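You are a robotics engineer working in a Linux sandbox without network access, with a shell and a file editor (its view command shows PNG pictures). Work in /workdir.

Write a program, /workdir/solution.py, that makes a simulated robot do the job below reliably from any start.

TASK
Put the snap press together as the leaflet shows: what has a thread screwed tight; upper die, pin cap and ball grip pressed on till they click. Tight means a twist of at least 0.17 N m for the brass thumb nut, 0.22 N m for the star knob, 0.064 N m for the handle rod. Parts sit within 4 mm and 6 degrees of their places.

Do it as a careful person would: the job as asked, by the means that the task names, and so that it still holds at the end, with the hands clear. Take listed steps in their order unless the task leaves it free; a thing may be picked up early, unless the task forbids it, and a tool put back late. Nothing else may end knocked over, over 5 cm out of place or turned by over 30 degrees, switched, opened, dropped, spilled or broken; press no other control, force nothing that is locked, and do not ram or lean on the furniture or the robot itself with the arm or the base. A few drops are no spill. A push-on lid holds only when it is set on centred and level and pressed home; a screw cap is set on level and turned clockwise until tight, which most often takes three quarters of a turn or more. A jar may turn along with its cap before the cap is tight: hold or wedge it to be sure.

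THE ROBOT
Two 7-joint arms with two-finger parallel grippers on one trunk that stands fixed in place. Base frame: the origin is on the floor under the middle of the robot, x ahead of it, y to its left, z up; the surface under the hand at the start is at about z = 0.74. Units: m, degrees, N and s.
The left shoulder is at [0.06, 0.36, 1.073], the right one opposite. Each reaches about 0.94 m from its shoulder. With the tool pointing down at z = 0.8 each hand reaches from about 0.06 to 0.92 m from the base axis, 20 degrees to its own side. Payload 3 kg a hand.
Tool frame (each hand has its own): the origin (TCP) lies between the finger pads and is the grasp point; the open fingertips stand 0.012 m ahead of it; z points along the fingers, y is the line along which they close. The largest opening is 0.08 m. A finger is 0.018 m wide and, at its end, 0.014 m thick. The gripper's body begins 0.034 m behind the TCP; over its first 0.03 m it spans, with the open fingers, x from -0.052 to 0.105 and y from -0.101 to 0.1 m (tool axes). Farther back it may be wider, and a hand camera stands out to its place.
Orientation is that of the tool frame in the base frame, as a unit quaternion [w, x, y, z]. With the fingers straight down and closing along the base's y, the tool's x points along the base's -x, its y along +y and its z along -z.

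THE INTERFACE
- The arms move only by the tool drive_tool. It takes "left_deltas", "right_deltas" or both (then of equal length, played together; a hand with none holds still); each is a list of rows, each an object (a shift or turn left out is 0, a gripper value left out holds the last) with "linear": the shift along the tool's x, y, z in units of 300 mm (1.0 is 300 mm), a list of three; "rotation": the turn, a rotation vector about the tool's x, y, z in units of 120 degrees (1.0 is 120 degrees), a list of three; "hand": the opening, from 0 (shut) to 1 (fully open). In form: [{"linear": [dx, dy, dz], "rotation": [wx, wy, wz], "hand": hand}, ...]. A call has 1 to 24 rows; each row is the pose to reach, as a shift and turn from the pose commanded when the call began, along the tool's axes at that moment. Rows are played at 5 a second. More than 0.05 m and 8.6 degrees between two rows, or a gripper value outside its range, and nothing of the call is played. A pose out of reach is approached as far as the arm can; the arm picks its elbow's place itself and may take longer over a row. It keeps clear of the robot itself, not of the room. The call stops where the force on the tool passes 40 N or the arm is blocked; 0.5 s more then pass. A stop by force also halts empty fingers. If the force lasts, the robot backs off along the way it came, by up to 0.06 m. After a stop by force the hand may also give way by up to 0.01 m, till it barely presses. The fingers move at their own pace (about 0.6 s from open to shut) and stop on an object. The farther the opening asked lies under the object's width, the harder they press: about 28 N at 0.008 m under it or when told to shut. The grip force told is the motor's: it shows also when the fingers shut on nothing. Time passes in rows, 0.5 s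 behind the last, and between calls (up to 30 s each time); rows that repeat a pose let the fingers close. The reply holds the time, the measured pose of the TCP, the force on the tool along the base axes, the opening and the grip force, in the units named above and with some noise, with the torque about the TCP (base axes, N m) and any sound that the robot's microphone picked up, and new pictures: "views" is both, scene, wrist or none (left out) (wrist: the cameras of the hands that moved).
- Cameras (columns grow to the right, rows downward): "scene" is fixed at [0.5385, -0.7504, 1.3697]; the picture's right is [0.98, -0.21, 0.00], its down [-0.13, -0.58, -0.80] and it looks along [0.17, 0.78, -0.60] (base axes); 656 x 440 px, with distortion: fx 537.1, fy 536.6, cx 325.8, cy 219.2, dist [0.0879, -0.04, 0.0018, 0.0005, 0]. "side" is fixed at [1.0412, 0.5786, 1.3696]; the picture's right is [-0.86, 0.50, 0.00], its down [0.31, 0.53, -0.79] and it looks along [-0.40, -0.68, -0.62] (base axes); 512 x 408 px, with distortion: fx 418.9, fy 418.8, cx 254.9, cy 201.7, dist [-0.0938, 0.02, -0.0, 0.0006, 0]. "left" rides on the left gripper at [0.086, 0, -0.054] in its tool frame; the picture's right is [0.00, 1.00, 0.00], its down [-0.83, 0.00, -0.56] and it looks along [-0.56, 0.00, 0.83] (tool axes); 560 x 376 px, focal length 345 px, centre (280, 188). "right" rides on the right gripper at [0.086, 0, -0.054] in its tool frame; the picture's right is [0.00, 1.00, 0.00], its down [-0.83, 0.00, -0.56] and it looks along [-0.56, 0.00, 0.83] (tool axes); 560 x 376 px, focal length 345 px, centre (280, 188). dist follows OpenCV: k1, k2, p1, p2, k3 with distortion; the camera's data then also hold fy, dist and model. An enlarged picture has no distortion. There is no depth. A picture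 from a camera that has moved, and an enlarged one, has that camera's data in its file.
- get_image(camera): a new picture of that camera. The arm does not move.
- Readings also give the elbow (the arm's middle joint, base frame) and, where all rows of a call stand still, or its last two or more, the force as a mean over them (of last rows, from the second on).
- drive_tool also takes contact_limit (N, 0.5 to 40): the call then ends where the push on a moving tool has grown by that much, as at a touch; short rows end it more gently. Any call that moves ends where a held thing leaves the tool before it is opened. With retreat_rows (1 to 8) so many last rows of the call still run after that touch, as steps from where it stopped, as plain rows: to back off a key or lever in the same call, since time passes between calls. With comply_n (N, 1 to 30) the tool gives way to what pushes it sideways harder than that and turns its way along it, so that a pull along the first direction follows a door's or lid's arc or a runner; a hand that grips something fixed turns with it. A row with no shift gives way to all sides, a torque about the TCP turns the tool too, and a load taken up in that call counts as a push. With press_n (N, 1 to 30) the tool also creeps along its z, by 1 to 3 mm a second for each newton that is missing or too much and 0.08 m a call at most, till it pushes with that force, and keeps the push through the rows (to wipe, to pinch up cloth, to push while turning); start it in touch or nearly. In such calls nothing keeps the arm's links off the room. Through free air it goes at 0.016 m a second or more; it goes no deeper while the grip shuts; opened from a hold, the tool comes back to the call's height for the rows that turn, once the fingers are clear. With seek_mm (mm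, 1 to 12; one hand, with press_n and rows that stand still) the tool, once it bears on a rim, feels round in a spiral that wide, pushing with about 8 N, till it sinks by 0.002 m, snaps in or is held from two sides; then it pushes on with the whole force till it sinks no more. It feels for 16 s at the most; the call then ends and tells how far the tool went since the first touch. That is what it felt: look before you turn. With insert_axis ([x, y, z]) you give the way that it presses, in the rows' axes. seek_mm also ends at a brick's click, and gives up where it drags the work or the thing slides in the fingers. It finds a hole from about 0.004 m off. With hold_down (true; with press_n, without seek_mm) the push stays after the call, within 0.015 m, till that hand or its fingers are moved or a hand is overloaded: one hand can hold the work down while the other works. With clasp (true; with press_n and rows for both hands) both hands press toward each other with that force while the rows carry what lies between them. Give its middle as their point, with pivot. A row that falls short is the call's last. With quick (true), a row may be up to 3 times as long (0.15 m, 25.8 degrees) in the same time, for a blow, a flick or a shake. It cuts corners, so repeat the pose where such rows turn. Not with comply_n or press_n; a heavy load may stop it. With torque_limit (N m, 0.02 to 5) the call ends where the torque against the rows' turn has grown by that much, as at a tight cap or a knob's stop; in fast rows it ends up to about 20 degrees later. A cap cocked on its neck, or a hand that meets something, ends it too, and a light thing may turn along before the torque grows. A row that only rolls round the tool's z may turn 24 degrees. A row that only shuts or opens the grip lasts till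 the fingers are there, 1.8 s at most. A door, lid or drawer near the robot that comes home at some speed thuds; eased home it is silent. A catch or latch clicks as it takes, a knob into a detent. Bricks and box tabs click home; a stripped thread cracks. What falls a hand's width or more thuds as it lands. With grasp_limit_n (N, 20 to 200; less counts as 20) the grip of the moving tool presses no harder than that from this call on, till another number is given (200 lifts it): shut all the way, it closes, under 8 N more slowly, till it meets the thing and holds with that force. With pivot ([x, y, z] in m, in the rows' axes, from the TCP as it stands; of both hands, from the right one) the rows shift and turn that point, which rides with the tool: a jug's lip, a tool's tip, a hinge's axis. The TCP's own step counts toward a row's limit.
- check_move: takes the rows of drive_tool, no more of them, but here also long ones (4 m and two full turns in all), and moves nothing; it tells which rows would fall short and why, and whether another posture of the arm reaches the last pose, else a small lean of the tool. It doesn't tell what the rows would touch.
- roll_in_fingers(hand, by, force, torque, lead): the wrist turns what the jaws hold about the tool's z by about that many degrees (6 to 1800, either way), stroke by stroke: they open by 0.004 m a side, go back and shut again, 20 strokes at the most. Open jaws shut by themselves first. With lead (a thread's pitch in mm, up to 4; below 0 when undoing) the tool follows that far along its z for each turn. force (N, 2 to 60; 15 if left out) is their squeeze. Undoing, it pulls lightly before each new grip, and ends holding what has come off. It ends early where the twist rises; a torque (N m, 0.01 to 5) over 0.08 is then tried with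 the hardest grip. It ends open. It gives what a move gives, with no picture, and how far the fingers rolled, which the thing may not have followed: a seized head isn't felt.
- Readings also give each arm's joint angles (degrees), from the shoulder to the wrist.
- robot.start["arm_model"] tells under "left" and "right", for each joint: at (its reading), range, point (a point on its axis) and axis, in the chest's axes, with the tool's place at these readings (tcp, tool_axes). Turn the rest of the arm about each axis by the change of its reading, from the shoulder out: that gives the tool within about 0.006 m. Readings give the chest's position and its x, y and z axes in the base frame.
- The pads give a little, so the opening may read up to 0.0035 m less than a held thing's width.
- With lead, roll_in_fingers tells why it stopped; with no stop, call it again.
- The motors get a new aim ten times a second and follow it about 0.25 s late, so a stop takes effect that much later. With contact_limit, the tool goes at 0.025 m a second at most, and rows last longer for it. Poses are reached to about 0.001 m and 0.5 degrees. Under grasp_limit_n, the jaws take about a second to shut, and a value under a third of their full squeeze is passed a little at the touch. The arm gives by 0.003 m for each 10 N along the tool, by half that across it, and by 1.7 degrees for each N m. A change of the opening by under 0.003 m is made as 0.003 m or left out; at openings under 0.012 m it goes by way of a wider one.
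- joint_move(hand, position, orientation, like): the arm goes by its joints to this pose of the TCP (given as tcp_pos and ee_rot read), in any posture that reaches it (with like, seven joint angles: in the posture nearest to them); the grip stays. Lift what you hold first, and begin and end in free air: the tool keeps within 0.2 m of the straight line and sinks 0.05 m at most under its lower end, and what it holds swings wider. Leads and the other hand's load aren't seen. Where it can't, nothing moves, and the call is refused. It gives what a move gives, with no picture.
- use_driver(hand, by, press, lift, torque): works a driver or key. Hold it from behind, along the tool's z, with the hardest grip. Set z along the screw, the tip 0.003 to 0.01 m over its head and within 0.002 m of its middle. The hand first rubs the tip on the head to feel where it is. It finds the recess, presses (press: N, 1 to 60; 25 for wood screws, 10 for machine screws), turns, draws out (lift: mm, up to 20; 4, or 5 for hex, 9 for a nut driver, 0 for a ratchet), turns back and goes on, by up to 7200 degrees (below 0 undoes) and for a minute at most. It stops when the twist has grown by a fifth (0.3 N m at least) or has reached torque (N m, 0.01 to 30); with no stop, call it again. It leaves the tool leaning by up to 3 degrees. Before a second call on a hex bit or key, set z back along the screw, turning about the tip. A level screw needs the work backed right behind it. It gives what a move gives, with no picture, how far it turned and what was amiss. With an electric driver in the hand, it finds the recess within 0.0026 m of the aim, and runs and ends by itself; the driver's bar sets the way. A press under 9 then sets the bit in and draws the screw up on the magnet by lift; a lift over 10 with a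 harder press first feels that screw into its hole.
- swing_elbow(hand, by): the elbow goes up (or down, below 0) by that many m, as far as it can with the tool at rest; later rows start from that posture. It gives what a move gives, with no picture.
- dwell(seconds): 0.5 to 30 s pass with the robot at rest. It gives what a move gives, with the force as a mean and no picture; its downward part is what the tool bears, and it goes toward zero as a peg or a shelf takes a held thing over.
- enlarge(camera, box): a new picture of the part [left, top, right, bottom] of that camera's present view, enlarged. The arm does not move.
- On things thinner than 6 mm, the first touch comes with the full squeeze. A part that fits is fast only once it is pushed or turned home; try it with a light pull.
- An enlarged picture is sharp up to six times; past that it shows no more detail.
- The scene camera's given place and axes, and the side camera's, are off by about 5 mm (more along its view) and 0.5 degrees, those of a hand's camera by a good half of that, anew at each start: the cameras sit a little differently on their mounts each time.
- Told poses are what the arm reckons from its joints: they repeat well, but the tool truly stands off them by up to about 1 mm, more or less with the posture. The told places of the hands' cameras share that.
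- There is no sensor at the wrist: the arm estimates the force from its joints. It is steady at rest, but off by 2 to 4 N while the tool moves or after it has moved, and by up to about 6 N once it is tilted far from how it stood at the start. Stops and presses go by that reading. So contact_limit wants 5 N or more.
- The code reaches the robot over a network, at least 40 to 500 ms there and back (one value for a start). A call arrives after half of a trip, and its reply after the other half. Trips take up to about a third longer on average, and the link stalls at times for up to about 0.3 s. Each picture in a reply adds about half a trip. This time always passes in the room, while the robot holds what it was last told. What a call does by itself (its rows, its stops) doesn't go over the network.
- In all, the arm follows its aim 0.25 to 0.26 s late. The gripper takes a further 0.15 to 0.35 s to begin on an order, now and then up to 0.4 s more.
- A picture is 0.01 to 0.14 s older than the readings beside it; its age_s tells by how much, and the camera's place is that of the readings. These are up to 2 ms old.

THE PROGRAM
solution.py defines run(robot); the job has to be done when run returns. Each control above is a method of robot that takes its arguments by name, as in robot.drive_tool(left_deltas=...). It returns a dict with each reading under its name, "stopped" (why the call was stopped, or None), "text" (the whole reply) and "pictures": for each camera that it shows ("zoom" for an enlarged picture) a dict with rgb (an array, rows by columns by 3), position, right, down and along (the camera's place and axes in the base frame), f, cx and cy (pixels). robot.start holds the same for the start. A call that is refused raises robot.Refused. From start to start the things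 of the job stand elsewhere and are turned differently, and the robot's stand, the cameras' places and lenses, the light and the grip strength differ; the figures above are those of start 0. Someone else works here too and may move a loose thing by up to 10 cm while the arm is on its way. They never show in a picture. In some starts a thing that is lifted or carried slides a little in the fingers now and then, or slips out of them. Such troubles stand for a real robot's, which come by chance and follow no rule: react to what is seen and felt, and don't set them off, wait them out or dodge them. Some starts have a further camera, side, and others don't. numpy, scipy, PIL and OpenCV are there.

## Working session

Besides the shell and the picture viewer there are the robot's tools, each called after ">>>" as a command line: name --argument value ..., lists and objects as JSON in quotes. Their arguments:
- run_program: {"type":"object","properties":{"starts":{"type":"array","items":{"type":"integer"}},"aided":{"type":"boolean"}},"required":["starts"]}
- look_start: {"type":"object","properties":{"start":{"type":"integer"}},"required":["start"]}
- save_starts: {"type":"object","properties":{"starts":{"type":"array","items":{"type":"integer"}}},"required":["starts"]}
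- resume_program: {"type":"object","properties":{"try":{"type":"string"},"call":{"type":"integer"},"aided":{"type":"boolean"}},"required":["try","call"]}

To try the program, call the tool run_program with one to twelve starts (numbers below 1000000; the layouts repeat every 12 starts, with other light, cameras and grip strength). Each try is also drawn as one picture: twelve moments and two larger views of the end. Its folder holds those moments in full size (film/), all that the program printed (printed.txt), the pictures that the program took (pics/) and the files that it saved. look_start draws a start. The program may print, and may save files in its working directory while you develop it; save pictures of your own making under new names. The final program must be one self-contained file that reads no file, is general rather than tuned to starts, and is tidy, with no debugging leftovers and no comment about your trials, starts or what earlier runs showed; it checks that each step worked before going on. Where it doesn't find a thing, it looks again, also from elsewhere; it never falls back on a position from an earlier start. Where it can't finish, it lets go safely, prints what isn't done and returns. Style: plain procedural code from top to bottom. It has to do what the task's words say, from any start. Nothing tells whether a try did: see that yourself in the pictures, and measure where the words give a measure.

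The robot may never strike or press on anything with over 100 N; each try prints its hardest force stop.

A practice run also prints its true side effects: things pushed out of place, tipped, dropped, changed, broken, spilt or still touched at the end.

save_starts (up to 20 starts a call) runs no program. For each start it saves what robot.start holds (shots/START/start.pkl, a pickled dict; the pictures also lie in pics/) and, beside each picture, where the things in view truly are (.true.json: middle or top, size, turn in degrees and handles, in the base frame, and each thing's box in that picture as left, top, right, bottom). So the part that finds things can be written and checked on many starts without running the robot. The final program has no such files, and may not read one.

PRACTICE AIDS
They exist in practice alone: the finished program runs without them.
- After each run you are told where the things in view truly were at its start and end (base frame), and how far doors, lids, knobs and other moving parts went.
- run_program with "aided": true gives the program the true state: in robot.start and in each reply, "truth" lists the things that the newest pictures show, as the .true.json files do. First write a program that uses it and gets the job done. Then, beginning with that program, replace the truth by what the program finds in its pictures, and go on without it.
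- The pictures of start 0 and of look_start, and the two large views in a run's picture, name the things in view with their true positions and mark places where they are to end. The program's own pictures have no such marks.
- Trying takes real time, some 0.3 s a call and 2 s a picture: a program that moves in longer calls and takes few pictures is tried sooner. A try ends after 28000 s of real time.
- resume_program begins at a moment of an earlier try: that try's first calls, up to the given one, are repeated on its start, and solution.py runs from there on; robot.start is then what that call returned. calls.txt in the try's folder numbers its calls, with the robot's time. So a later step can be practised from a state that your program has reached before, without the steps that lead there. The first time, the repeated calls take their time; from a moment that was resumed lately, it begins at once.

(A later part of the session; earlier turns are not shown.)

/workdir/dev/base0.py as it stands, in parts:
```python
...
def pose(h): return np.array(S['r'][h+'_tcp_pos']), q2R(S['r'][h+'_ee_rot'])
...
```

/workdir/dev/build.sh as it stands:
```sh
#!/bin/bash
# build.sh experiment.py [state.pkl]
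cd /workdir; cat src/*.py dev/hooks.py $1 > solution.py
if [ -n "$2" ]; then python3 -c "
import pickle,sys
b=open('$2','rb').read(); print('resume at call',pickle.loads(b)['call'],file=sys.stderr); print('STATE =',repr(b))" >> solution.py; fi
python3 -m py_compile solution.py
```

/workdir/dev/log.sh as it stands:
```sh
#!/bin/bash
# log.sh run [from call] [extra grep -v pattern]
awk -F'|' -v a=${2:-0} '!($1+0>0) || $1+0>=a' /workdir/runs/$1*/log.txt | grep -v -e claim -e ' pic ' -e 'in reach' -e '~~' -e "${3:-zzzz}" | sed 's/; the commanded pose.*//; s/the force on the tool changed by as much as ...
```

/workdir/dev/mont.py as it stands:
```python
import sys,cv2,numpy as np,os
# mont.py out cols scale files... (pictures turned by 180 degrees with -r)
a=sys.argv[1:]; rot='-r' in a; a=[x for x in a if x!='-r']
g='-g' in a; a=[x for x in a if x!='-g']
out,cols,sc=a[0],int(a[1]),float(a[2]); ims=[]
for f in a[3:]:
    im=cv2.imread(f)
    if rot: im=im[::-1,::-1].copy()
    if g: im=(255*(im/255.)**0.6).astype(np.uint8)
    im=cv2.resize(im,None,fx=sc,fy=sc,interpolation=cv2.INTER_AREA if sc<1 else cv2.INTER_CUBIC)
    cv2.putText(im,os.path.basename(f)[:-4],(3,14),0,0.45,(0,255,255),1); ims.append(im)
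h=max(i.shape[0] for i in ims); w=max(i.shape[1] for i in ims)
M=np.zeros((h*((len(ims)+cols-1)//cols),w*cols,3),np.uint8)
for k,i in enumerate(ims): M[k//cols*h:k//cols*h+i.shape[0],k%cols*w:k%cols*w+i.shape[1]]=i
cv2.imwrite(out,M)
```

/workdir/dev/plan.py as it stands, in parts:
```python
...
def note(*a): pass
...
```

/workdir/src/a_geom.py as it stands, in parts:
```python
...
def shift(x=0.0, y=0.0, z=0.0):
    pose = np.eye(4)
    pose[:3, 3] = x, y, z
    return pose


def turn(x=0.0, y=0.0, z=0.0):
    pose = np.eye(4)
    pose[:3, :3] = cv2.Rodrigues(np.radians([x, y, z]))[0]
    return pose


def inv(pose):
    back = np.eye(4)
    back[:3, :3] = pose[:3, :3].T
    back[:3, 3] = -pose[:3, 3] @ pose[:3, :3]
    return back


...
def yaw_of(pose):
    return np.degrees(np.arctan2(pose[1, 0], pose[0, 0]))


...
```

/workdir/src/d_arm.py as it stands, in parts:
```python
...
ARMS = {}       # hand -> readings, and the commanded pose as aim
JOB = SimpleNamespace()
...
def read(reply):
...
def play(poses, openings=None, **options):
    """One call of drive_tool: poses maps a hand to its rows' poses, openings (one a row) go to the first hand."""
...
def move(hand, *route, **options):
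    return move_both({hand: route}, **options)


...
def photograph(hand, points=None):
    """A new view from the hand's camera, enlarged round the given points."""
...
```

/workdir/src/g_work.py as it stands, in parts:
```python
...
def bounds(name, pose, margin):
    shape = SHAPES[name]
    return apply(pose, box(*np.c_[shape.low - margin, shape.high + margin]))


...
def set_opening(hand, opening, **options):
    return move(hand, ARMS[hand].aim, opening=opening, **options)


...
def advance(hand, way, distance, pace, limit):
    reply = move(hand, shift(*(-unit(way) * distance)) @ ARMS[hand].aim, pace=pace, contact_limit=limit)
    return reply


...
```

```bash
cd /workdir && dev/log.sh 017; ls runs/017_start0 runs/017_start0/pics | head -40; python3 dev/mont.py pics/m1.png 3 1 -r -g $(ls runs/017_start0/pics/*zoom*.png | tail -3)
```

```text
91|134   > drive_tool {'contact_limit': 6} stopped in row 10 (left hand): touch
91|134 touch [ 0.45 -0.1   5.53] 0 24.20 [ 1.7 -0.4  1.5] [0.16 0.37 0.09]
91|134 mid -35.99
92|135 roll [ 0.25 -0.1   5.53] 14 24.20 [ 1.8 -5.2  1.5] [0.29 0.28 0.16]
93|137 open [ 0.25 -0.2   5.53] 14 31.20 [-0.2 -1.5  0.4] [0.3  0.22 0.18]
96|140 shut [-0.95  0.3   4.73] -86 23.80 [ 0.5 -1.3  0.2] [0.34 0.24 0.16]
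97|142 roll [0.05 1.5  4.23] 14 23.80 [0.3 2.3 3.1] [0.17 0.1  0.12]
98|144 open [-0.25  0.8   2.93] 14 30.80 [ 0.7 -0.7  1.1] [0.25 0.17 0.14]
100|146 shut [0.05 0.9  2.73] -86 23.80 [ 2.7 -0.4  1. ] [ 0.24  0.26 -0.02]
101|149 roll [0.05 1.2  2.93] 14 23.80 [-1.7 -0.1  1.1] [ 0.26 -0.11 -0.04]
102|150 open [0.05 1.2  2.93] 14 30.80 [-0.7 -0.3  0.8] [ 0.25 -0.05  0.04]
104|153 shut [-0.55  0.5   2.83] -86 24.20 [ 1.2 -0.9  0. ] [ 0.15  0.35 -0.02]
105|155 roll [0.15 1.7  2.73] 14 24.20 [-1.6  3.   4.3] [0.09 0.11 0.16]
106|157 open [0.15 1.7  2.73] 14 31.20 [0.6 0.  0.2] [0.12 0.06 0.15]
109|160 shut [-0.05  0.8   1.23] -86 24.20 [ 1.3 -2.   0.6] [0.29 0.1  0.14]
110|162 roll [0.15 1.   1.13] 14 24.20 [1.9 0.2 0.4] [0.41 0.1  0.15]
111|163 open [0.15 0.9  1.23] 14 31.20 [0.6 0.2 0.7] [0.32 0.15 0.12]
113|166 shut [0.05 0.7  0.63] -86 23.80 [ 0.  -0.8  1.4] [0.23 0.1  0.1 ]
114|168 roll [0.25 0.8  0.23] 14 23.80 [-0.3  0.1  3.1] [0.12 0.16 0.12]
115|169 open [-0.25  0.7  -1.77] 14 30.80 [-0.3 -0.6  1.3] [0.26 0.02 0.07]
117|172 shut [ 0.05  0.9  -0.97] -86 24.20 [ 0.2 -0.2 -0.7] [ 0.14  0.08 -0.08]
118|174 roll [ 0.15  0.9  -1.27] 14 24.20 [ 0.2 -0.2 -0.3] [ 0.12  0.01 -0.07]
119|175 open [ 0.15  0.9  -1.17] 14 31.20 [ 0.6  0.7 -0.3] [ 0.08  0.11 -0.06]
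122|178 shut [ 0.35  1.1  -0.77] -86 24.20 [1.4 0.3 2.3] [ 0.26  0.12 -0.27]
123|179   > drive_tool {'torque_limit': 0.3, 'press_n': 4} stopped in row 3 (left hand): the torque grew by the amount asked
123|179 roll [ 0.25  0.9  -0.97] -54 24.20 [ 1.9  1.5 -0.3] [0.04 0.13 0.03]
124|180 open [ 0.25  0.9  -0.97] -54 30.80 [0.5 0.1 0.2] [0.18 0.06 0.03]
125|182   > drive_tool {} stops so far: 1, the hardest at 40 N | stopped in row 5 (left hand): the force on the tool passed its limit at 40 N (the readings are from after the stop)
126|183   > drive_tool {} stops so far: 1, the hardest at 40 N
126|183 shut [-10.55 -18.7   -1.27] -123 0.00 [-0.4 -1.4  0.1] [0.35 0.02 0.07]
127|185   > drive_tool {'torque_limit': 0.3} stops so far: 1, the hardest at 40 N
127|185 roll [-12.25 -20.3   -0.47] -23 0.00 [-2.7 -2.   0.8] [ 0.17  0.07 -0.04]
127|185 STATE end
runs/017_start0:
calls.txt
film
film.png
fits.pkl
log.txt
p025.view
p026.view
p027.view
pics
printed.txt
solution.py
state_end.pkl

runs/017_start0/pics:
112_zoom.json
112_zoom.png
128_zoom.json
128_zoom.png
143_zoom.json
143_zoom.png
```

View /workdir/pics/m1.png

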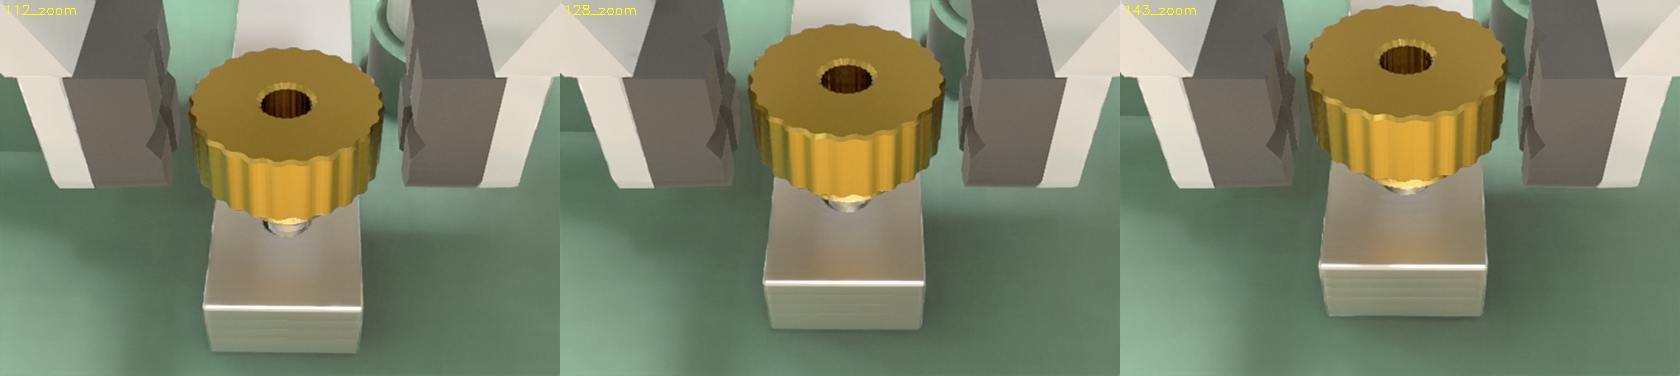

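```bash
cd /workdir && cat > /tmp/e.py <<'E'
def work(robot):
    h=JOB.hand; arm=ARMS[h]; home,way=JOB.home,JOB.way
    def st(t): note(t, arm.pose[:3,3]-home[:3,3], round(yaw_of(inv(home)@arm.pose)), arm.width, arm.force, arm.torque)
    move(h,arm.aim@turn(z=-36-45),rest=1); st('turned')
    advance(h,way,16,1.0,6); st('touch')
    for by in (60,200,1800,900,200):
        r=read(robot.roll_in_fingers(hand=h,by=by,lead=1,torque=0.25)); arm.aim=arm.pose; st('rif')
        photograph(h,bounds('first nut',arm.pose@arm.grip,12))
    note(list(r))
E
dev/build.sh /tmp/e.py runs/016_start0/state_end.pkl
```

```text
resume at call 90
```

>>> resume_program --try "016_start0" --call 90

```text
start 0: the program ran to its end; ended at 195 s after 12 calls; force stops 0; side effects: sp base is still touched; picture: runs/018_start0/film.png
truly, at the start (base frame, m): press base middle [0.747, -0.028, 0.818], turned -84.0 degrees; die holder middle [0.715, -0.159, 0.75], turned -109.0 degrees; cupped lower die middle [0.831, -0.232, 0.767], turned -100.0 degrees; cloth fence middle [0.576, -0.148, 0.745], turned -93.0 degrees; square spacer middle [0.904, 0.124, 0.757], turned -77.0 degrees; press head middle [0.612, 0.147, 0.787], turned -77.0 degrees; clamp collar middle [0.887, 0.184, 0.744], turned -87.0 degrees; return spring middle [0.801, 0.182, 0.752], turned -82.0 degrees; press ram middle [0.69, 0.293, 0.78], turned -87.0 degrees; lever block middle [0.6, 0.264, 0.758], turned -86.0 degrees; pivot pin middle [0.815, -0.321, 0.772], turned -100.0 degrees; brass thumb nut middle [0.591, -0.042, 0.747], turned -92.0 degrees; brass thumb nut middle [0.63, -0.157, 0.747], turned -89.0 degrees; star knob middle [0.706, 0.237, 0.75], turned -72.0 degrees;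 brass upper die middle [0.823, -0.276, 0.769], turned -100.0 degrees; pin cap middle [0.708, -0.291, 0.747], turned -110.0 degrees
truly, at the end (base frame, m): press base middle [0.747, -0.028, 0.818], turned -85.0 degrees; die holder middle [0.703, -0.033, 0.771], turned -107.0 degrees; cupped lower die middle [0.703, -0.033, 0.783], turned -89.0 degrees; cloth fence middle [0.735, -0.03, 0.765], turned -84.0 degrees; square spacer middle [0.904, 0.124, 0.757], turned -77.0 degrees; press head middle [0.612, 0.147, 0.787], turned -77.0 degrees; clamp collar middle [0.887, 0.184, 0.744], turned -87.0 degrees; return spring middle [0.801, 0.182, 0.752], turned -82.0 degrees; press ram middle [0.69, 0.293, 0.78], turned -87.0 degrees; lever block middle [0.6, 0.264, 0.758], turned -86.0 degrees; pivot pin middle [0.815, -0.321, 0.772], turned -100.0 degrees; brass thumb nut middle [0.591, -0.042, 0.747], turned -92.0 degrees; brass thumb nut middle [0.729, 0.023, 0.783], turned -147.0 degrees; star knob middle [0.706, 0.237, 0.75], turned -72.0 degrees; brass upper die middle [0.823, -0.276, 0.769], turned -100.0 degrees; pin cap middle [0.708, -0.291, 0.747], turned -110.0 degrees
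```

```bash
cd /workdir && cat runs/018*/log.txt; python3 dev/mont.py pics/m1.png 5 0.7 -r -g $(ls runs/018_start0/pics/*zoom*.png | tail -5)
```

```text
91|135 turned [-0.45  1.   13.33] -81 24.20 [ 0.1  0.3 -0.2] [0.11 0.11 0.03]
92|137   > drive_tool {'contact_limit': 6} stopped in row 10 (left hand): the force on the tool changed by as much as was asked; the commanded pose now lies on the row's line, as far along as the tool got
92|137 touch [0.95 1.1  5.73] -81 24.20 [ 3.9 -1.4  0.6] [0.28 0.02 0.22]
93|144   > roll_in_fingers {'hand': 'left', 'by': 60, 'lead': 1, 'torque': 0.25} fingers rolled: 60.0 | strokes: 1
93|144 rif [-0.65  0.6   5.53] -21 38.20 [-0.1 -0.6  1.8] [0.29 0.   0.05]
94|144 pic p025 left
95|160   > roll_in_fingers {'hand': 'left', 'by': 200, 'lead': 1, 'torque': 0.25} fingers rolled: 84.0 | strokes: 2 | stopped: the twist at the wrist rose to the torque asked for
95|160 rif [0.25 1.2  6.23] 30 37.80 [0.8 0.8 0.9] [0.06 0.14 0.08]
96|160 pic p026 left
97|171   > roll_in_fingers {'hand': 'left', 'by': 1800, 'lead': 1, 'torque': 0.25} fingers rolled: 2.0 | strokes: 2 | stopped: the twist at the wrist rose to the torque asked for
97|171 rif [0.45 0.9  7.03] 31 37.80 [ 0.4 -0.1 -0.1] [ 0.25  0.02 -0.03]
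98|171 pic p027 left
99|183   > roll_in_fingers {'hand': 'left', 'by': 900, 'lead': 1, 'torque': 0.25} fingers rolled: 1.0 | strokes: 2 | stopped: the twist at the wrist rose to the torque asked for
99|183 rif [0.75 0.6  7.93] 31 37.80 [ 1.5  0.6 -0.3] [0.09 0.11 0.16]
100|183 pic p028 left
101|194   > roll_in_fingers {'hand': 'left', 'by': 200, 'lead': 1, 'torque': 0.25} fingers rolled: 1.0 | strokes: 2 | stopped: the twist at the wrist rose to the torque asked for
101|194 rif [1.15 1.3  8.73] 32 37.80 [1.8 0.9 0.8] [0.13 0.25 0.19]
102|194 pic p029 left
102|194 (stopped text time_s left_tcp_pos left_ee_rot left_force left_mean force left_wrist_torque left_gripper_width left_grasp_force left_joint angles left_elbow right_tcp_pos right_ee_rot right_force right_mean force right_wrist_torque right_gripper_width right_grasp_force right_joint angles right_elbow chest position chest axes fingers rolled strokes pictures)
102|194 STATE end
```

View /workdir/pics/m1.png

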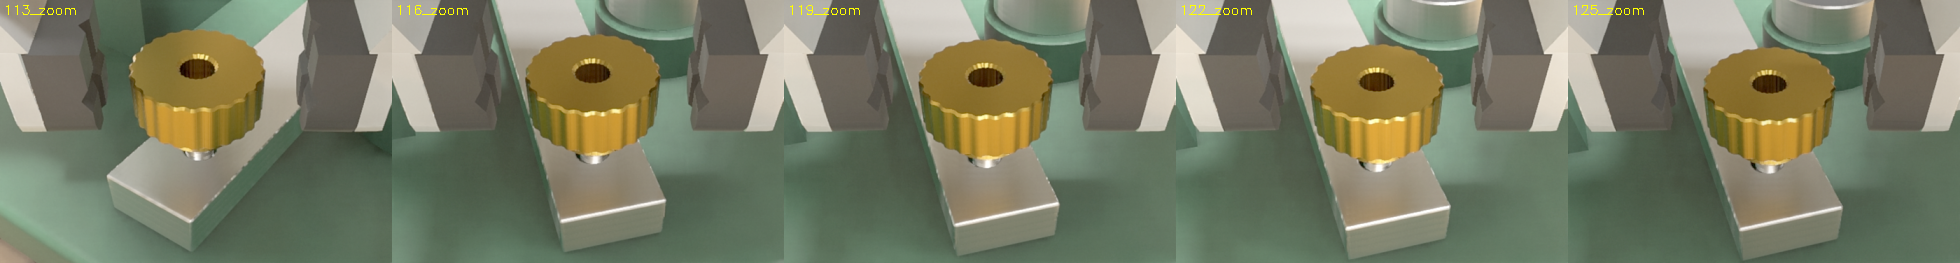

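```bash
cd /workdir && cat > /tmp/e.py <<'E'
def work(robot):
    h=JOB.hand; arm=ARMS[h]; home,way=JOB.home,JOB.way
    def nut(r):
        t=[t for t in r.get('truth',[]) if 'nut' in t['name'] and t['centre'][2]>0.76]
        return t and (t[0]['centre'][2]*1000,t[0]['foot_top_z'][0]*1000,t[0]['yaw'])
    move(h,arm.aim@turn(z=-36-50),rest=1)
    advance(h,way,16,1.0,6); A=arm.aim
    r=robot.get_image(camera=h); note(str(r.get('truth'))[:1500])
    for i in range(26):
        B=A@shift(z=min(i*100/360,6.2))
        back=[B@turn(z=a) for a in (80,60,40,20,0,0)] if i else []
        r=play({h:back+[B@turn(z=a)@shift(z=a/360) for a in (20,40,60,80,100)]},([31]*5+[0] if i else [])+[0]*5)
        t1,f1,w=arm.torque,arm.force,arm.width; n=nut(r); g=r[h+'_grasp_force']
        r=set_opening(h,31)
        note(i,n,'twist',t1-arm.torque,f1-arm.force,w,g,arm.pose[:3,3]-home[:3,3])
    photograph(h,bounds('first nut',arm.pose@arm.grip,12))
E
dev/build.sh /tmp/e.py runs/016_start0/state_end.pkl
```

```text
resume at call 90
```

>>> resume_program --try "016_start0" --call 90 --aided true

```text
start 0: the program ran to its end; ended at 263 s after 56 calls; force stops 0; side effects: none; picture: runs/019_start0/film.png
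truly, at the start (base frame, m): press base middle [0.747, -0.028, 0.818], turned -84.0 degrees; die holder middle [0.715, -0.159, 0.75], turned -109.0 degrees; cupped lower die middle [0.831, -0.232, 0.767], turned -100.0 degrees; cloth fence middle [0.576, -0.148, 0.745], turned -93.0 degrees; square spacer middle [0.904, 0.124, 0.757], turned -77.0 degrees; press head middle [0.612, 0.147, 0.787], turned -77.0 degrees; clamp collar middle [0.887, 0.184, 0.744], turned -87.0 degrees; return spring middle [0.801, 0.182, 0.752], turned -82.0 degrees; press ram middle [0.69, 0.293, 0.78], turned -87.0 degrees; lever block middle [0.6, 0.264, 0.758], turned -86.0 degrees; pivot pin middle [0.815, -0.321, 0.772], turned -100.0 degrees; brass thumb nut middle [0.591, -0.042, 0.747], turned -92.0 degrees; brass thumb nut middle [0.63, -0.157, 0.747], turned -89.0 degrees; star knob middle [0.706, 0.237, 0.75], turned -72.0 degrees; brass upper die middle [0.823, -0.276, 0.769], turned -100.0 degrees; pin cap middle [0.708, -0.291, 0.747], turned -110.0 degrees
truly, at the end (base frame, m): press base middle [0.747, -0.028, 0.818], turned -84.0 degrees; die holder middle [0.702, -0.033, 0.771], turned -107.0 degrees; cupped lower die middle [0.703, -0.033, 0.783], turned -88.0 degrees; cloth fence middle [0.734, -0.029, 0.765], turned -84.0 degrees; square spacer middle [0.904, 0.124, 0.757], turned -77.0 degrees; press head middle [0.612, 0.147, 0.787], turned -77.0 degrees; clamp collar middle [0.887, 0.184, 0.744], turned -87.0 degrees; return spring middle [0.801, 0.182, 0.752], turned -82.0 degrees; press ram middle [0.69, 0.293, 0.78], turned -87.0 degrees; lever block middle [0.6, 0.264, 0.758], turned -86.0 degrees; pivot pin middle [0.815, -0.321, 0.772], turned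 -100.0 degrees; brass thumb nut middle [0.591, -0.042, 0.747], turned -92.0 degrees; brass thumb nut middle [0.729, 0.023, 0.777], turned -106.0 degrees; star knob middle [0.706, 0.237, 0.75], turned -72.0 degrees; brass upper die middle [0.823, -0.276, 0.769], turned -100.0 degrees; pin cap middle [0.708, -0.291, 0.747], turned -110.0 degrees
```

```bash
cd /workdir && cat runs/019*/log.txt | cut -c1-900
```

```text
92|137   > drive_tool {'contact_limit': 6} stopped in row 9 (left hand): the force on the tool changed by as much as was asked; the commanded pose now lies on the row's line, as far along as the tool got
93|137 [{'name': 'press base', 'centre': [0.747, -0.028, 0.818], 'size': [0.166, 0.166, 0.156], 'yaw': -84.0, 'tilt': 0, 'foot_top_z': [0.74, 0.896]}, {'name': 'die holder', 'centre': [0.702, -0.033, 0.771], 'size': [0.03, 0.03, 0.021], 'yaw': -107.0, 'tilt': 0, 'foot_top_z': [0.761, 0.782]}, {'name': 'cupped lower die', 'centre': [0.703, -0.033, 0.783], 'size': [0.017, 0.017, 0.021], 'yaw': -88.0, 'tilt': 0, 'foot_top_z': [0.773, 0.794]}, {'name': 'cloth fence', 'centre': [0.734, -0.03, 0.765], 'size': [0.14, 0.022, 0.01], 'yaw': -84.0, 'tilt': 0, 'foot_top_z': [0.76, 0.77]}, {'name': 'square spacer', 'centre': [0.904, 0.124, 0.757], 'size': [0.028, 0.028, 0.035], 'yaw': -77.0, 'tilt': 0, 'foot_top_z': [0.74, 0.775]}, {'name': 'press head', 'centre': [0.612, 0.147, 0.787], 'size': [0.036, 0.131, 0.095], 'yaw': -77.0, 'tilt': 0, 'foot_top_z': [0.74, 0.835]}, {'name': 'clamp collar', 'cen
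95|141 0 (786.00 779.00 -83.00) twist [-0.14 -0.04  0.09] [ 1.5 -1.1  0.8] 24.20 27.90 [-0.25  0.7   9.53]
97|145 1 (783.00 776.00 177.00) twist [ 0.    0.01 -0.01] [-0.3  2.1  0.5] 23.40 28.40 [-0.15  0.7   9.73]
99|150 2 (782.00 775.00 78.00) twist [ 0.11 -0.06  0.06] [0.6 1.9 0.5] 23.40 28.10 [-0.35  0.8   9.23]
101|155 3 (782.00 775.00 -23.00) twist [-0.04 -0.18  0.03] [-1.   2.2  0.8] 23.80 28.10 [-0.15  0.9   8.73]
103|160 4 (782.00 775.00 -123.00) twist [ 0.01 -0.05 -0.03] [ 0.3  0.1 -0.1] 23.40 27.70 [-0.05  1.1   8.63]
105|165 5 (782.00 775.00 138.00) twist [-0.06 -0.13 -0.03] [0.  4.3 0.1] 23.40 28.20 [-0.25  0.6   8.13]
107|170 6 (781.00 774.00 38.00) twist [ 0.02 -0.15 -0.01] [0.1 2.7 0. ] 23.80 27.90 [0.05 1.1  8.23]
109|174 7 (781.00 774.00 -63.00) twist [ 0.18 -0.05 -0.01] [0.7 1.  0.4] 23.40 28.30 [-0.35  0.6   7.53]
111|179 8 (781.00 774.00 -162.00) twist [-0.05 -0.02  0.03] [0.6 1.3 0.4] 23.40 28.00 [0.05 1.   7.43]
113|184 9 (780.00 773.00 97.00) twist [-0.04 -0.13 -0.03] [-0.8  0.3  0. ] 23.80 28.00 [0.05 0.8  7.23]
115|189 10 (780.00 773.00 -3.00) twist [ 0.   -0.17 -0.02] [-0.8  1.7  0.8] 23.40 27.80 [-0.25  0.8   6.83]
117|194 11 (780.00 773.00 -102.00) twist [-0.09 -0.01 -0.04] [-0.3  1.5 -0.3] 23.40 27.50 [0.05 0.8  6.33]
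119|199 12 (780.00 773.00 158.00) twist [ 0.08  0.11 -0.23] [0.  1.4 1.3] 23.80 27.50 [0.25 0.8  6.23]
121|203 13 (779.00 772.00 58.00) twist [ 0.04 -0.05 -0.01] [ 0.3 -0.1  0. ] 23.80 28.20 [0.15 1.3  6.23]
123|208 14 (779.00 772.00 -41.00) twist [ 0.02 -0.09  0.04] [0.  0.9 0.4] 23.40 27.90 [0.15 1.   5.73]
125|213 15 (779.00 772.00 -141.00) twist [ 0.03 -0.08 -0.07] [-1.3  0.7  1.7] 23.80 27.50 [-0.05  1.    5.43]
127|218 16 (779.00 772.00 118.00) twist [-0.04 -0.11  0.05] [-0.7  0.3  0.4] 23.80 28.10 [-0.05  0.9   5.03]
129|223 17 (778.00 771.00 19.00) twist [ 0.07 -0.09 -0.01] [0.  0.6 0. ] 23.80 27.90 [-0.15  1.    4.23]
131|228 18 (778.00 771.00 -81.00) twist [ 0.15  0.   -0.01] [-0.2  2.1  0.8] 23.80 27.60 [-0.15  0.7   4.43]
133|233 19 (778.00 771.00 178.00) twist [-0.01 -0.07 -0.03] [-0.7 -0.3  0.2] 23.80 28.30 [0.15 0.9  4.23]
135|238 20 (777.00 770.00 79.00) twist [ 0.02 -0.13  0.02] [-0.1  4.4  1.4] 23.40 28.30 [-0.25  0.8   3.63]
137|243 21 (777.00 770.00 -21.00) twist [-0.03 -0.08  0.  ] [0.1 1.4 0.1] 23.80 28.00 [-0.05  0.9   3.63]
139|248 22 (777.00 770.00 -102.00) twist [ 0.11 -0.01 -0.02] [ 1.  -1.3  0.8] 23.40 28.30 [-0.05  1.3   3.13]
141|253 23 (777.00 770.00 -106.00) twist [-0.13 -0.05  0.09] [0.5 0.3 2.4] 23.80 27.80 [-0.15  0.7   3.03]
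143|258 24 (777.00 770.00 -106.00) twist [-0.01  0.03 -0.02] [ 1.  -0.4  0. ] 24.20 28.00 [0.15 0.7  2.73]
145|263 25 (777.00 770.00 -106.00) twist [-0.04  0.08  0.02] [1.1 0.6 2.4] 23.80 27.80 [-0.35  1.1   2.73]
146|263 pic p025 left
146|263 STATE end
```

```bash
cd /workdir && cat > /tmp/e.py <<'E'
def work(robot):
    h=JOB.hand; arm=ARMS[h]; home,way=JOB.home,JOB.way
    def nut(r):
        t=[t for t in r.get('truth',[]) if 'nut' in t['name'] and t['centre'][2]>0.76]
        return t and (t[0]['centre'][2]*1000,t[0]['foot_top_z'][0]*1000,t[0]['yaw'])
    B=arm.aim@turn(z=-100)
    robot.get_image(camera=h)
    def ang(): return round(yaw_of(inv(B)@arm.pose))
    for op in (31,0):
      for step in (2,10):
        for lim in (0.05,0.1,0.15,0.2,0.3,0.4,0.5,0.7):
            if op and lim>0.3: continue
            set_opening(h,31); move(h,B); set_opening(h,op); t0=arm.torque[2]
            r=play({h:[B@turn(z=step*(k+1)) for k in range(8)]},torque_limit=lim)
            note('op',op,'step',step,'lim',lim,bool(r['stopped']),ang(),nut(r),arm.torque[2]-t0)
    for tq in (0.2,0.3,0.45,0.7,1.0,1.5):
        set_opening(h,31); move(h,B)
        r=read(robot.roll_in_fingers(hand=h,by=40,lead=1,torque=tq)); arm.aim=arm.pose
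        note('rif',tq,ang(),nut(r))
E
dev/build.sh /tmp/e.py runs/019_start0/state_end.pkl
```

```text
resume at call 146
```

>>> resume_program --try "019_start0" --call 146 --aided true

```text
start 0: the program ran to its end; ended at 468 s after 123 calls; force stops 0; side effects: none; picture: runs/020_start0/film.png
truly, at the start (base frame, m): press base middle [0.747, -0.028, 0.818], turned -84.0 degrees; die holder middle [0.715, -0.159, 0.75], turned -109.0 degrees; cupped lower die middle [0.831, -0.232, 0.767], turned -100.0 degrees; cloth fence middle [0.576, -0.148, 0.745], turned -93.0 degrees; square spacer middle [0.904, 0.124, 0.757], turned -77.0 degrees; press head middle [0.612, 0.147, 0.787], turned -77.0 degrees; clamp collar middle [0.887, 0.184, 0.744], turned -87.0 degrees; return spring middle [0.801, 0.182, 0.752], turned -82.0 degrees; press ram middle [0.69, 0.293, 0.78], turned -87.0 degrees; lever block middle [0.6, 0.264, 0.758], turned -86.0 degrees; pivot pin middle [0.815, -0.321, 0.772], turned -100.0 degrees; brass thumb nut middle [0.591, -0.042, 0.747], turned -92.0 degrees; brass thumb nut middle [0.63, -0.157, 0.747], turned -89.0 degrees; star knob middle [0.706, 0.237, 0.75], turned -72.0 degrees; brass upper die middle [0.823, -0.276, 0.769], turned -100.0 degrees; pin cap middle [0.708, -0.291, 0.747], turned -110.0 degrees
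truly, at the end (base frame, m): press base middle [0.747, -0.028, 0.818], turned -84.0 degrees; die holder middle [0.702, -0.032, 0.771], turned -107.0 degrees; cupped lower die middle [0.702, -0.032, 0.783], turned -88.0 degrees; cloth fence middle [0.734, -0.029, 0.765], turned -84.0 degrees; square spacer middle [0.904, 0.124, 0.757], turned -77.0 degrees; press head middle [0.612, 0.147, 0.787], turned -77.0 degrees; clamp collar middle [0.887, 0.184, 0.744], turned -87.0 degrees; return spring middle [0.801, 0.182, 0.752], turned -82.0 degrees; press ram middle [0.69, 0.293, 0.78], turned -87.0 degrees; lever block middle [0.6, 0.264, 0.758], turned -86.0 degrees; pivot pin middle [0.815, -0.321, 0.772], turned -100.0 degrees; brass thumb nut middle [0.591, -0.042, 0.747], turned -92.0 degrees; brass thumb nut middle [0.728, 0.023, 0.777], turned -108.0 degrees; star knob middle [0.706, 0.237, 0.75], turned -72.0 degrees; brass upper die middle [0.823, -0.276, 0.769], turned -100.0 degrees; pin cap middle [0.708, -0.291, 0.747], turned -110.0 degrees
```

```bash
cd /workdir && cat runs/020*/log.txt | grep -v 'grew by the amount asked$'| cut -c1-300
```

```text
151|270   > drive_tool {'torque_limit': 0.05} stopped in row 7 (left hand): the torque grew by the amount asked; the commanded pose is now the measured one
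151|270 op 31 step 2 lim 0.05 True 11 (777.00 770.00 -106.00) -0.08
155|275 op 31 step 2 lim 0.10 False 16 (777.00 770.00 -106.00) -0.15
159|281   > drive_tool {'torque_limit': 0.15} stopped in row 8 (left hand): the torque grew by the amount asked; the commanded pose is now the measured one
159|281 op 31 step 2 lim 0.15 True 15 (777.00 770.00 -106.00) 0.10
163|287 op 31 step 2 lim 0.20 False 16 (777.00 770.00 -106.00) -0.09
167|293 op 31 step 2 lim 0.30 False 16 (777.00 770.00 -106.00) 0.11
171|298 op 31 step 10 lim 0.05 False 80 (777.00 770.00 -106.00) -0.07
175|305 op 31 step 10 lim 0.10 False 80 (777.00 770.00 -106.00) -0.10
179|311 op 31 step 10 lim 0.15 False 80 (777.00 770.00 -106.00) -0.11
183|318 op 31 step 10 lim 0.20 False 80 (777.00 770.00 -106.00) -0.06
187|325 op 31 step 10 lim 0.30 False 80 (777.00 770.00 -106.00) 0.16
191|330   > drive_tool {'torque_limit': 0.05} stopped in row 2 (left hand): the torque grew by the amount asked; the commanded pose is now the measured one
191|330 op 0 step 2 lim 0.05 True 0 (777.00 770.00 -106.00) -0.07
195|335   > drive_tool {'torque_limit': 0.1} stopped in row 2 (left hand): the torque grew by the amount asked; the commanded pose is now the measured one
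195|335 op 0 step 2 lim 0.10 True 1 (777.00 770.00 -106.00) -0.24
199|339   > drive_tool {'torque_limit': 0.15} stopped in row 2 (left hand): the torque grew by the amount asked; the commanded pose is now the measured one
199|339 op 0 step 2 lim 0.15 True 1 (777.00 770.00 -106.00) -0.02
203|343   > drive_tool {'torque_limit': 0.2} stopped in row 3 (left hand): the torque grew by the amount asked; the commanded pose is now the measured one
203|343 op 0 step 2 lim 0.20 True 2 (777.00 770.00 -106.00) -0.41
207|349 op 0 step 2 lim 0.30 False 16 (777.00 770.00 -106.00) 0.04
211|356 op 0 step 2 lim 0.40 False 16 (777.00 770.00 -107.00) -0.08
215|362 op 0 step 2 lim 0.50 False 16 (777.00 770.00 -107.00) 0.02
219|368 op 0 step 2 lim 0.70 False 16 (777.00 770.00 -107.00) -0.01
223|373   > drive_tool {'torque_limit': 0.05} stopped in row 1 (left hand): the torque grew by the amount asked; the commanded pose is now the measured one
223|373 op 0 step 10 lim 0.05 True 0 (777.00 770.00 -107.00) -0.12
227|377   > drive_tool {'torque_limit': 0.1} stopped in row 2 (left hand): the torque grew by the amount asked; the commanded pose is now the measured one
227|377 op 0 step 10 lim 0.10 True 1 (777.00 770.00 -107.00) 0.05
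231|382   > drive_tool {'torque_limit': 0.15} stopped in row 2 (left hand): the torque grew by the amount asked; the commanded pose is now the measured one
231|382 op 0 step 10 lim 0.15 True 2 (777.00 770.00 -107.00) -0.18
235|385   > drive_tool {'torque_limit': 0.2} stopped in row 2 (left hand): the torque grew by the amount asked; the commanded pose is now the measured one
235|385 op 0 step 10 lim 0.20 True 4 (777.00 770.00 -107.00) -0.06
239|390   > drive_tool {'torque_limit': 0.3} stopped in row 3 (left hand): the torque grew by the amount asked; the commanded pose is now the measured one
239|390 op 0 step 10 lim 0.30 True 19 (777.00 770.00 -107.00) -0.03
243|397 op 0 step 10 lim 0.40 False 79 (777.00 770.00 -107.00) 0.23
247|405 op 0 step 10 lim 0.50 False 80 (777.00 770.00 -108.00) 0.10
251|413 op 0 step 10 lim 0.70 False 80 (777.00 770.00 -108.00) 0.07
254|423   > roll_in_fingers {'hand': 'left', 'by': 40, 'lead': 1, 'torque': 0.2} fingers rolled: 40.0 | strokes: 1
254|423 rif 0.20 40 (777.00 770.00 -108.00)
257|432   > roll_in_fingers {'hand': 'left', 'by': 40, 'lead': 1, 'torque': 0.3} fingers rolled: 40.0 | strokes: 1
257|432 rif 0.30 40 (777.00 770.00 -108.00)
260|441   > roll_in_fingers {'hand': 'left', 'by': 40, 'lead': 1, 'torque': 0.45} fingers rolled: 40.0 | strokes: 1
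260|441 rif 0.45 40 (777.00 770.00 -108.00)
263|450   > roll_in_fingers {'hand': 'left', 'by': 40, 'lead': 1, 'torque': 0.7} fingers rolled: 40.0 | strokes: 1
263|450 rif 0.70 40 (777.00 770.00 -108.00)
266|459   > roll_in_fingers {'hand': 'left', 'by': 40, 'lead': 1, 'torque': 1.0} fingers rolled: 40.0 | strokes: 1
266|459 rif 1.00 40 (777.00 770.00 -108.00)
269|468   > roll_in_fingers {'hand': 'left', 'by': 40, 'lead': 1, 'torque': 1.5} fingers rolled: 40.0 | strokes: 1
269|468 rif 1.50 40 (777.00 770.00 -108.00)
269|468 STATE end
```

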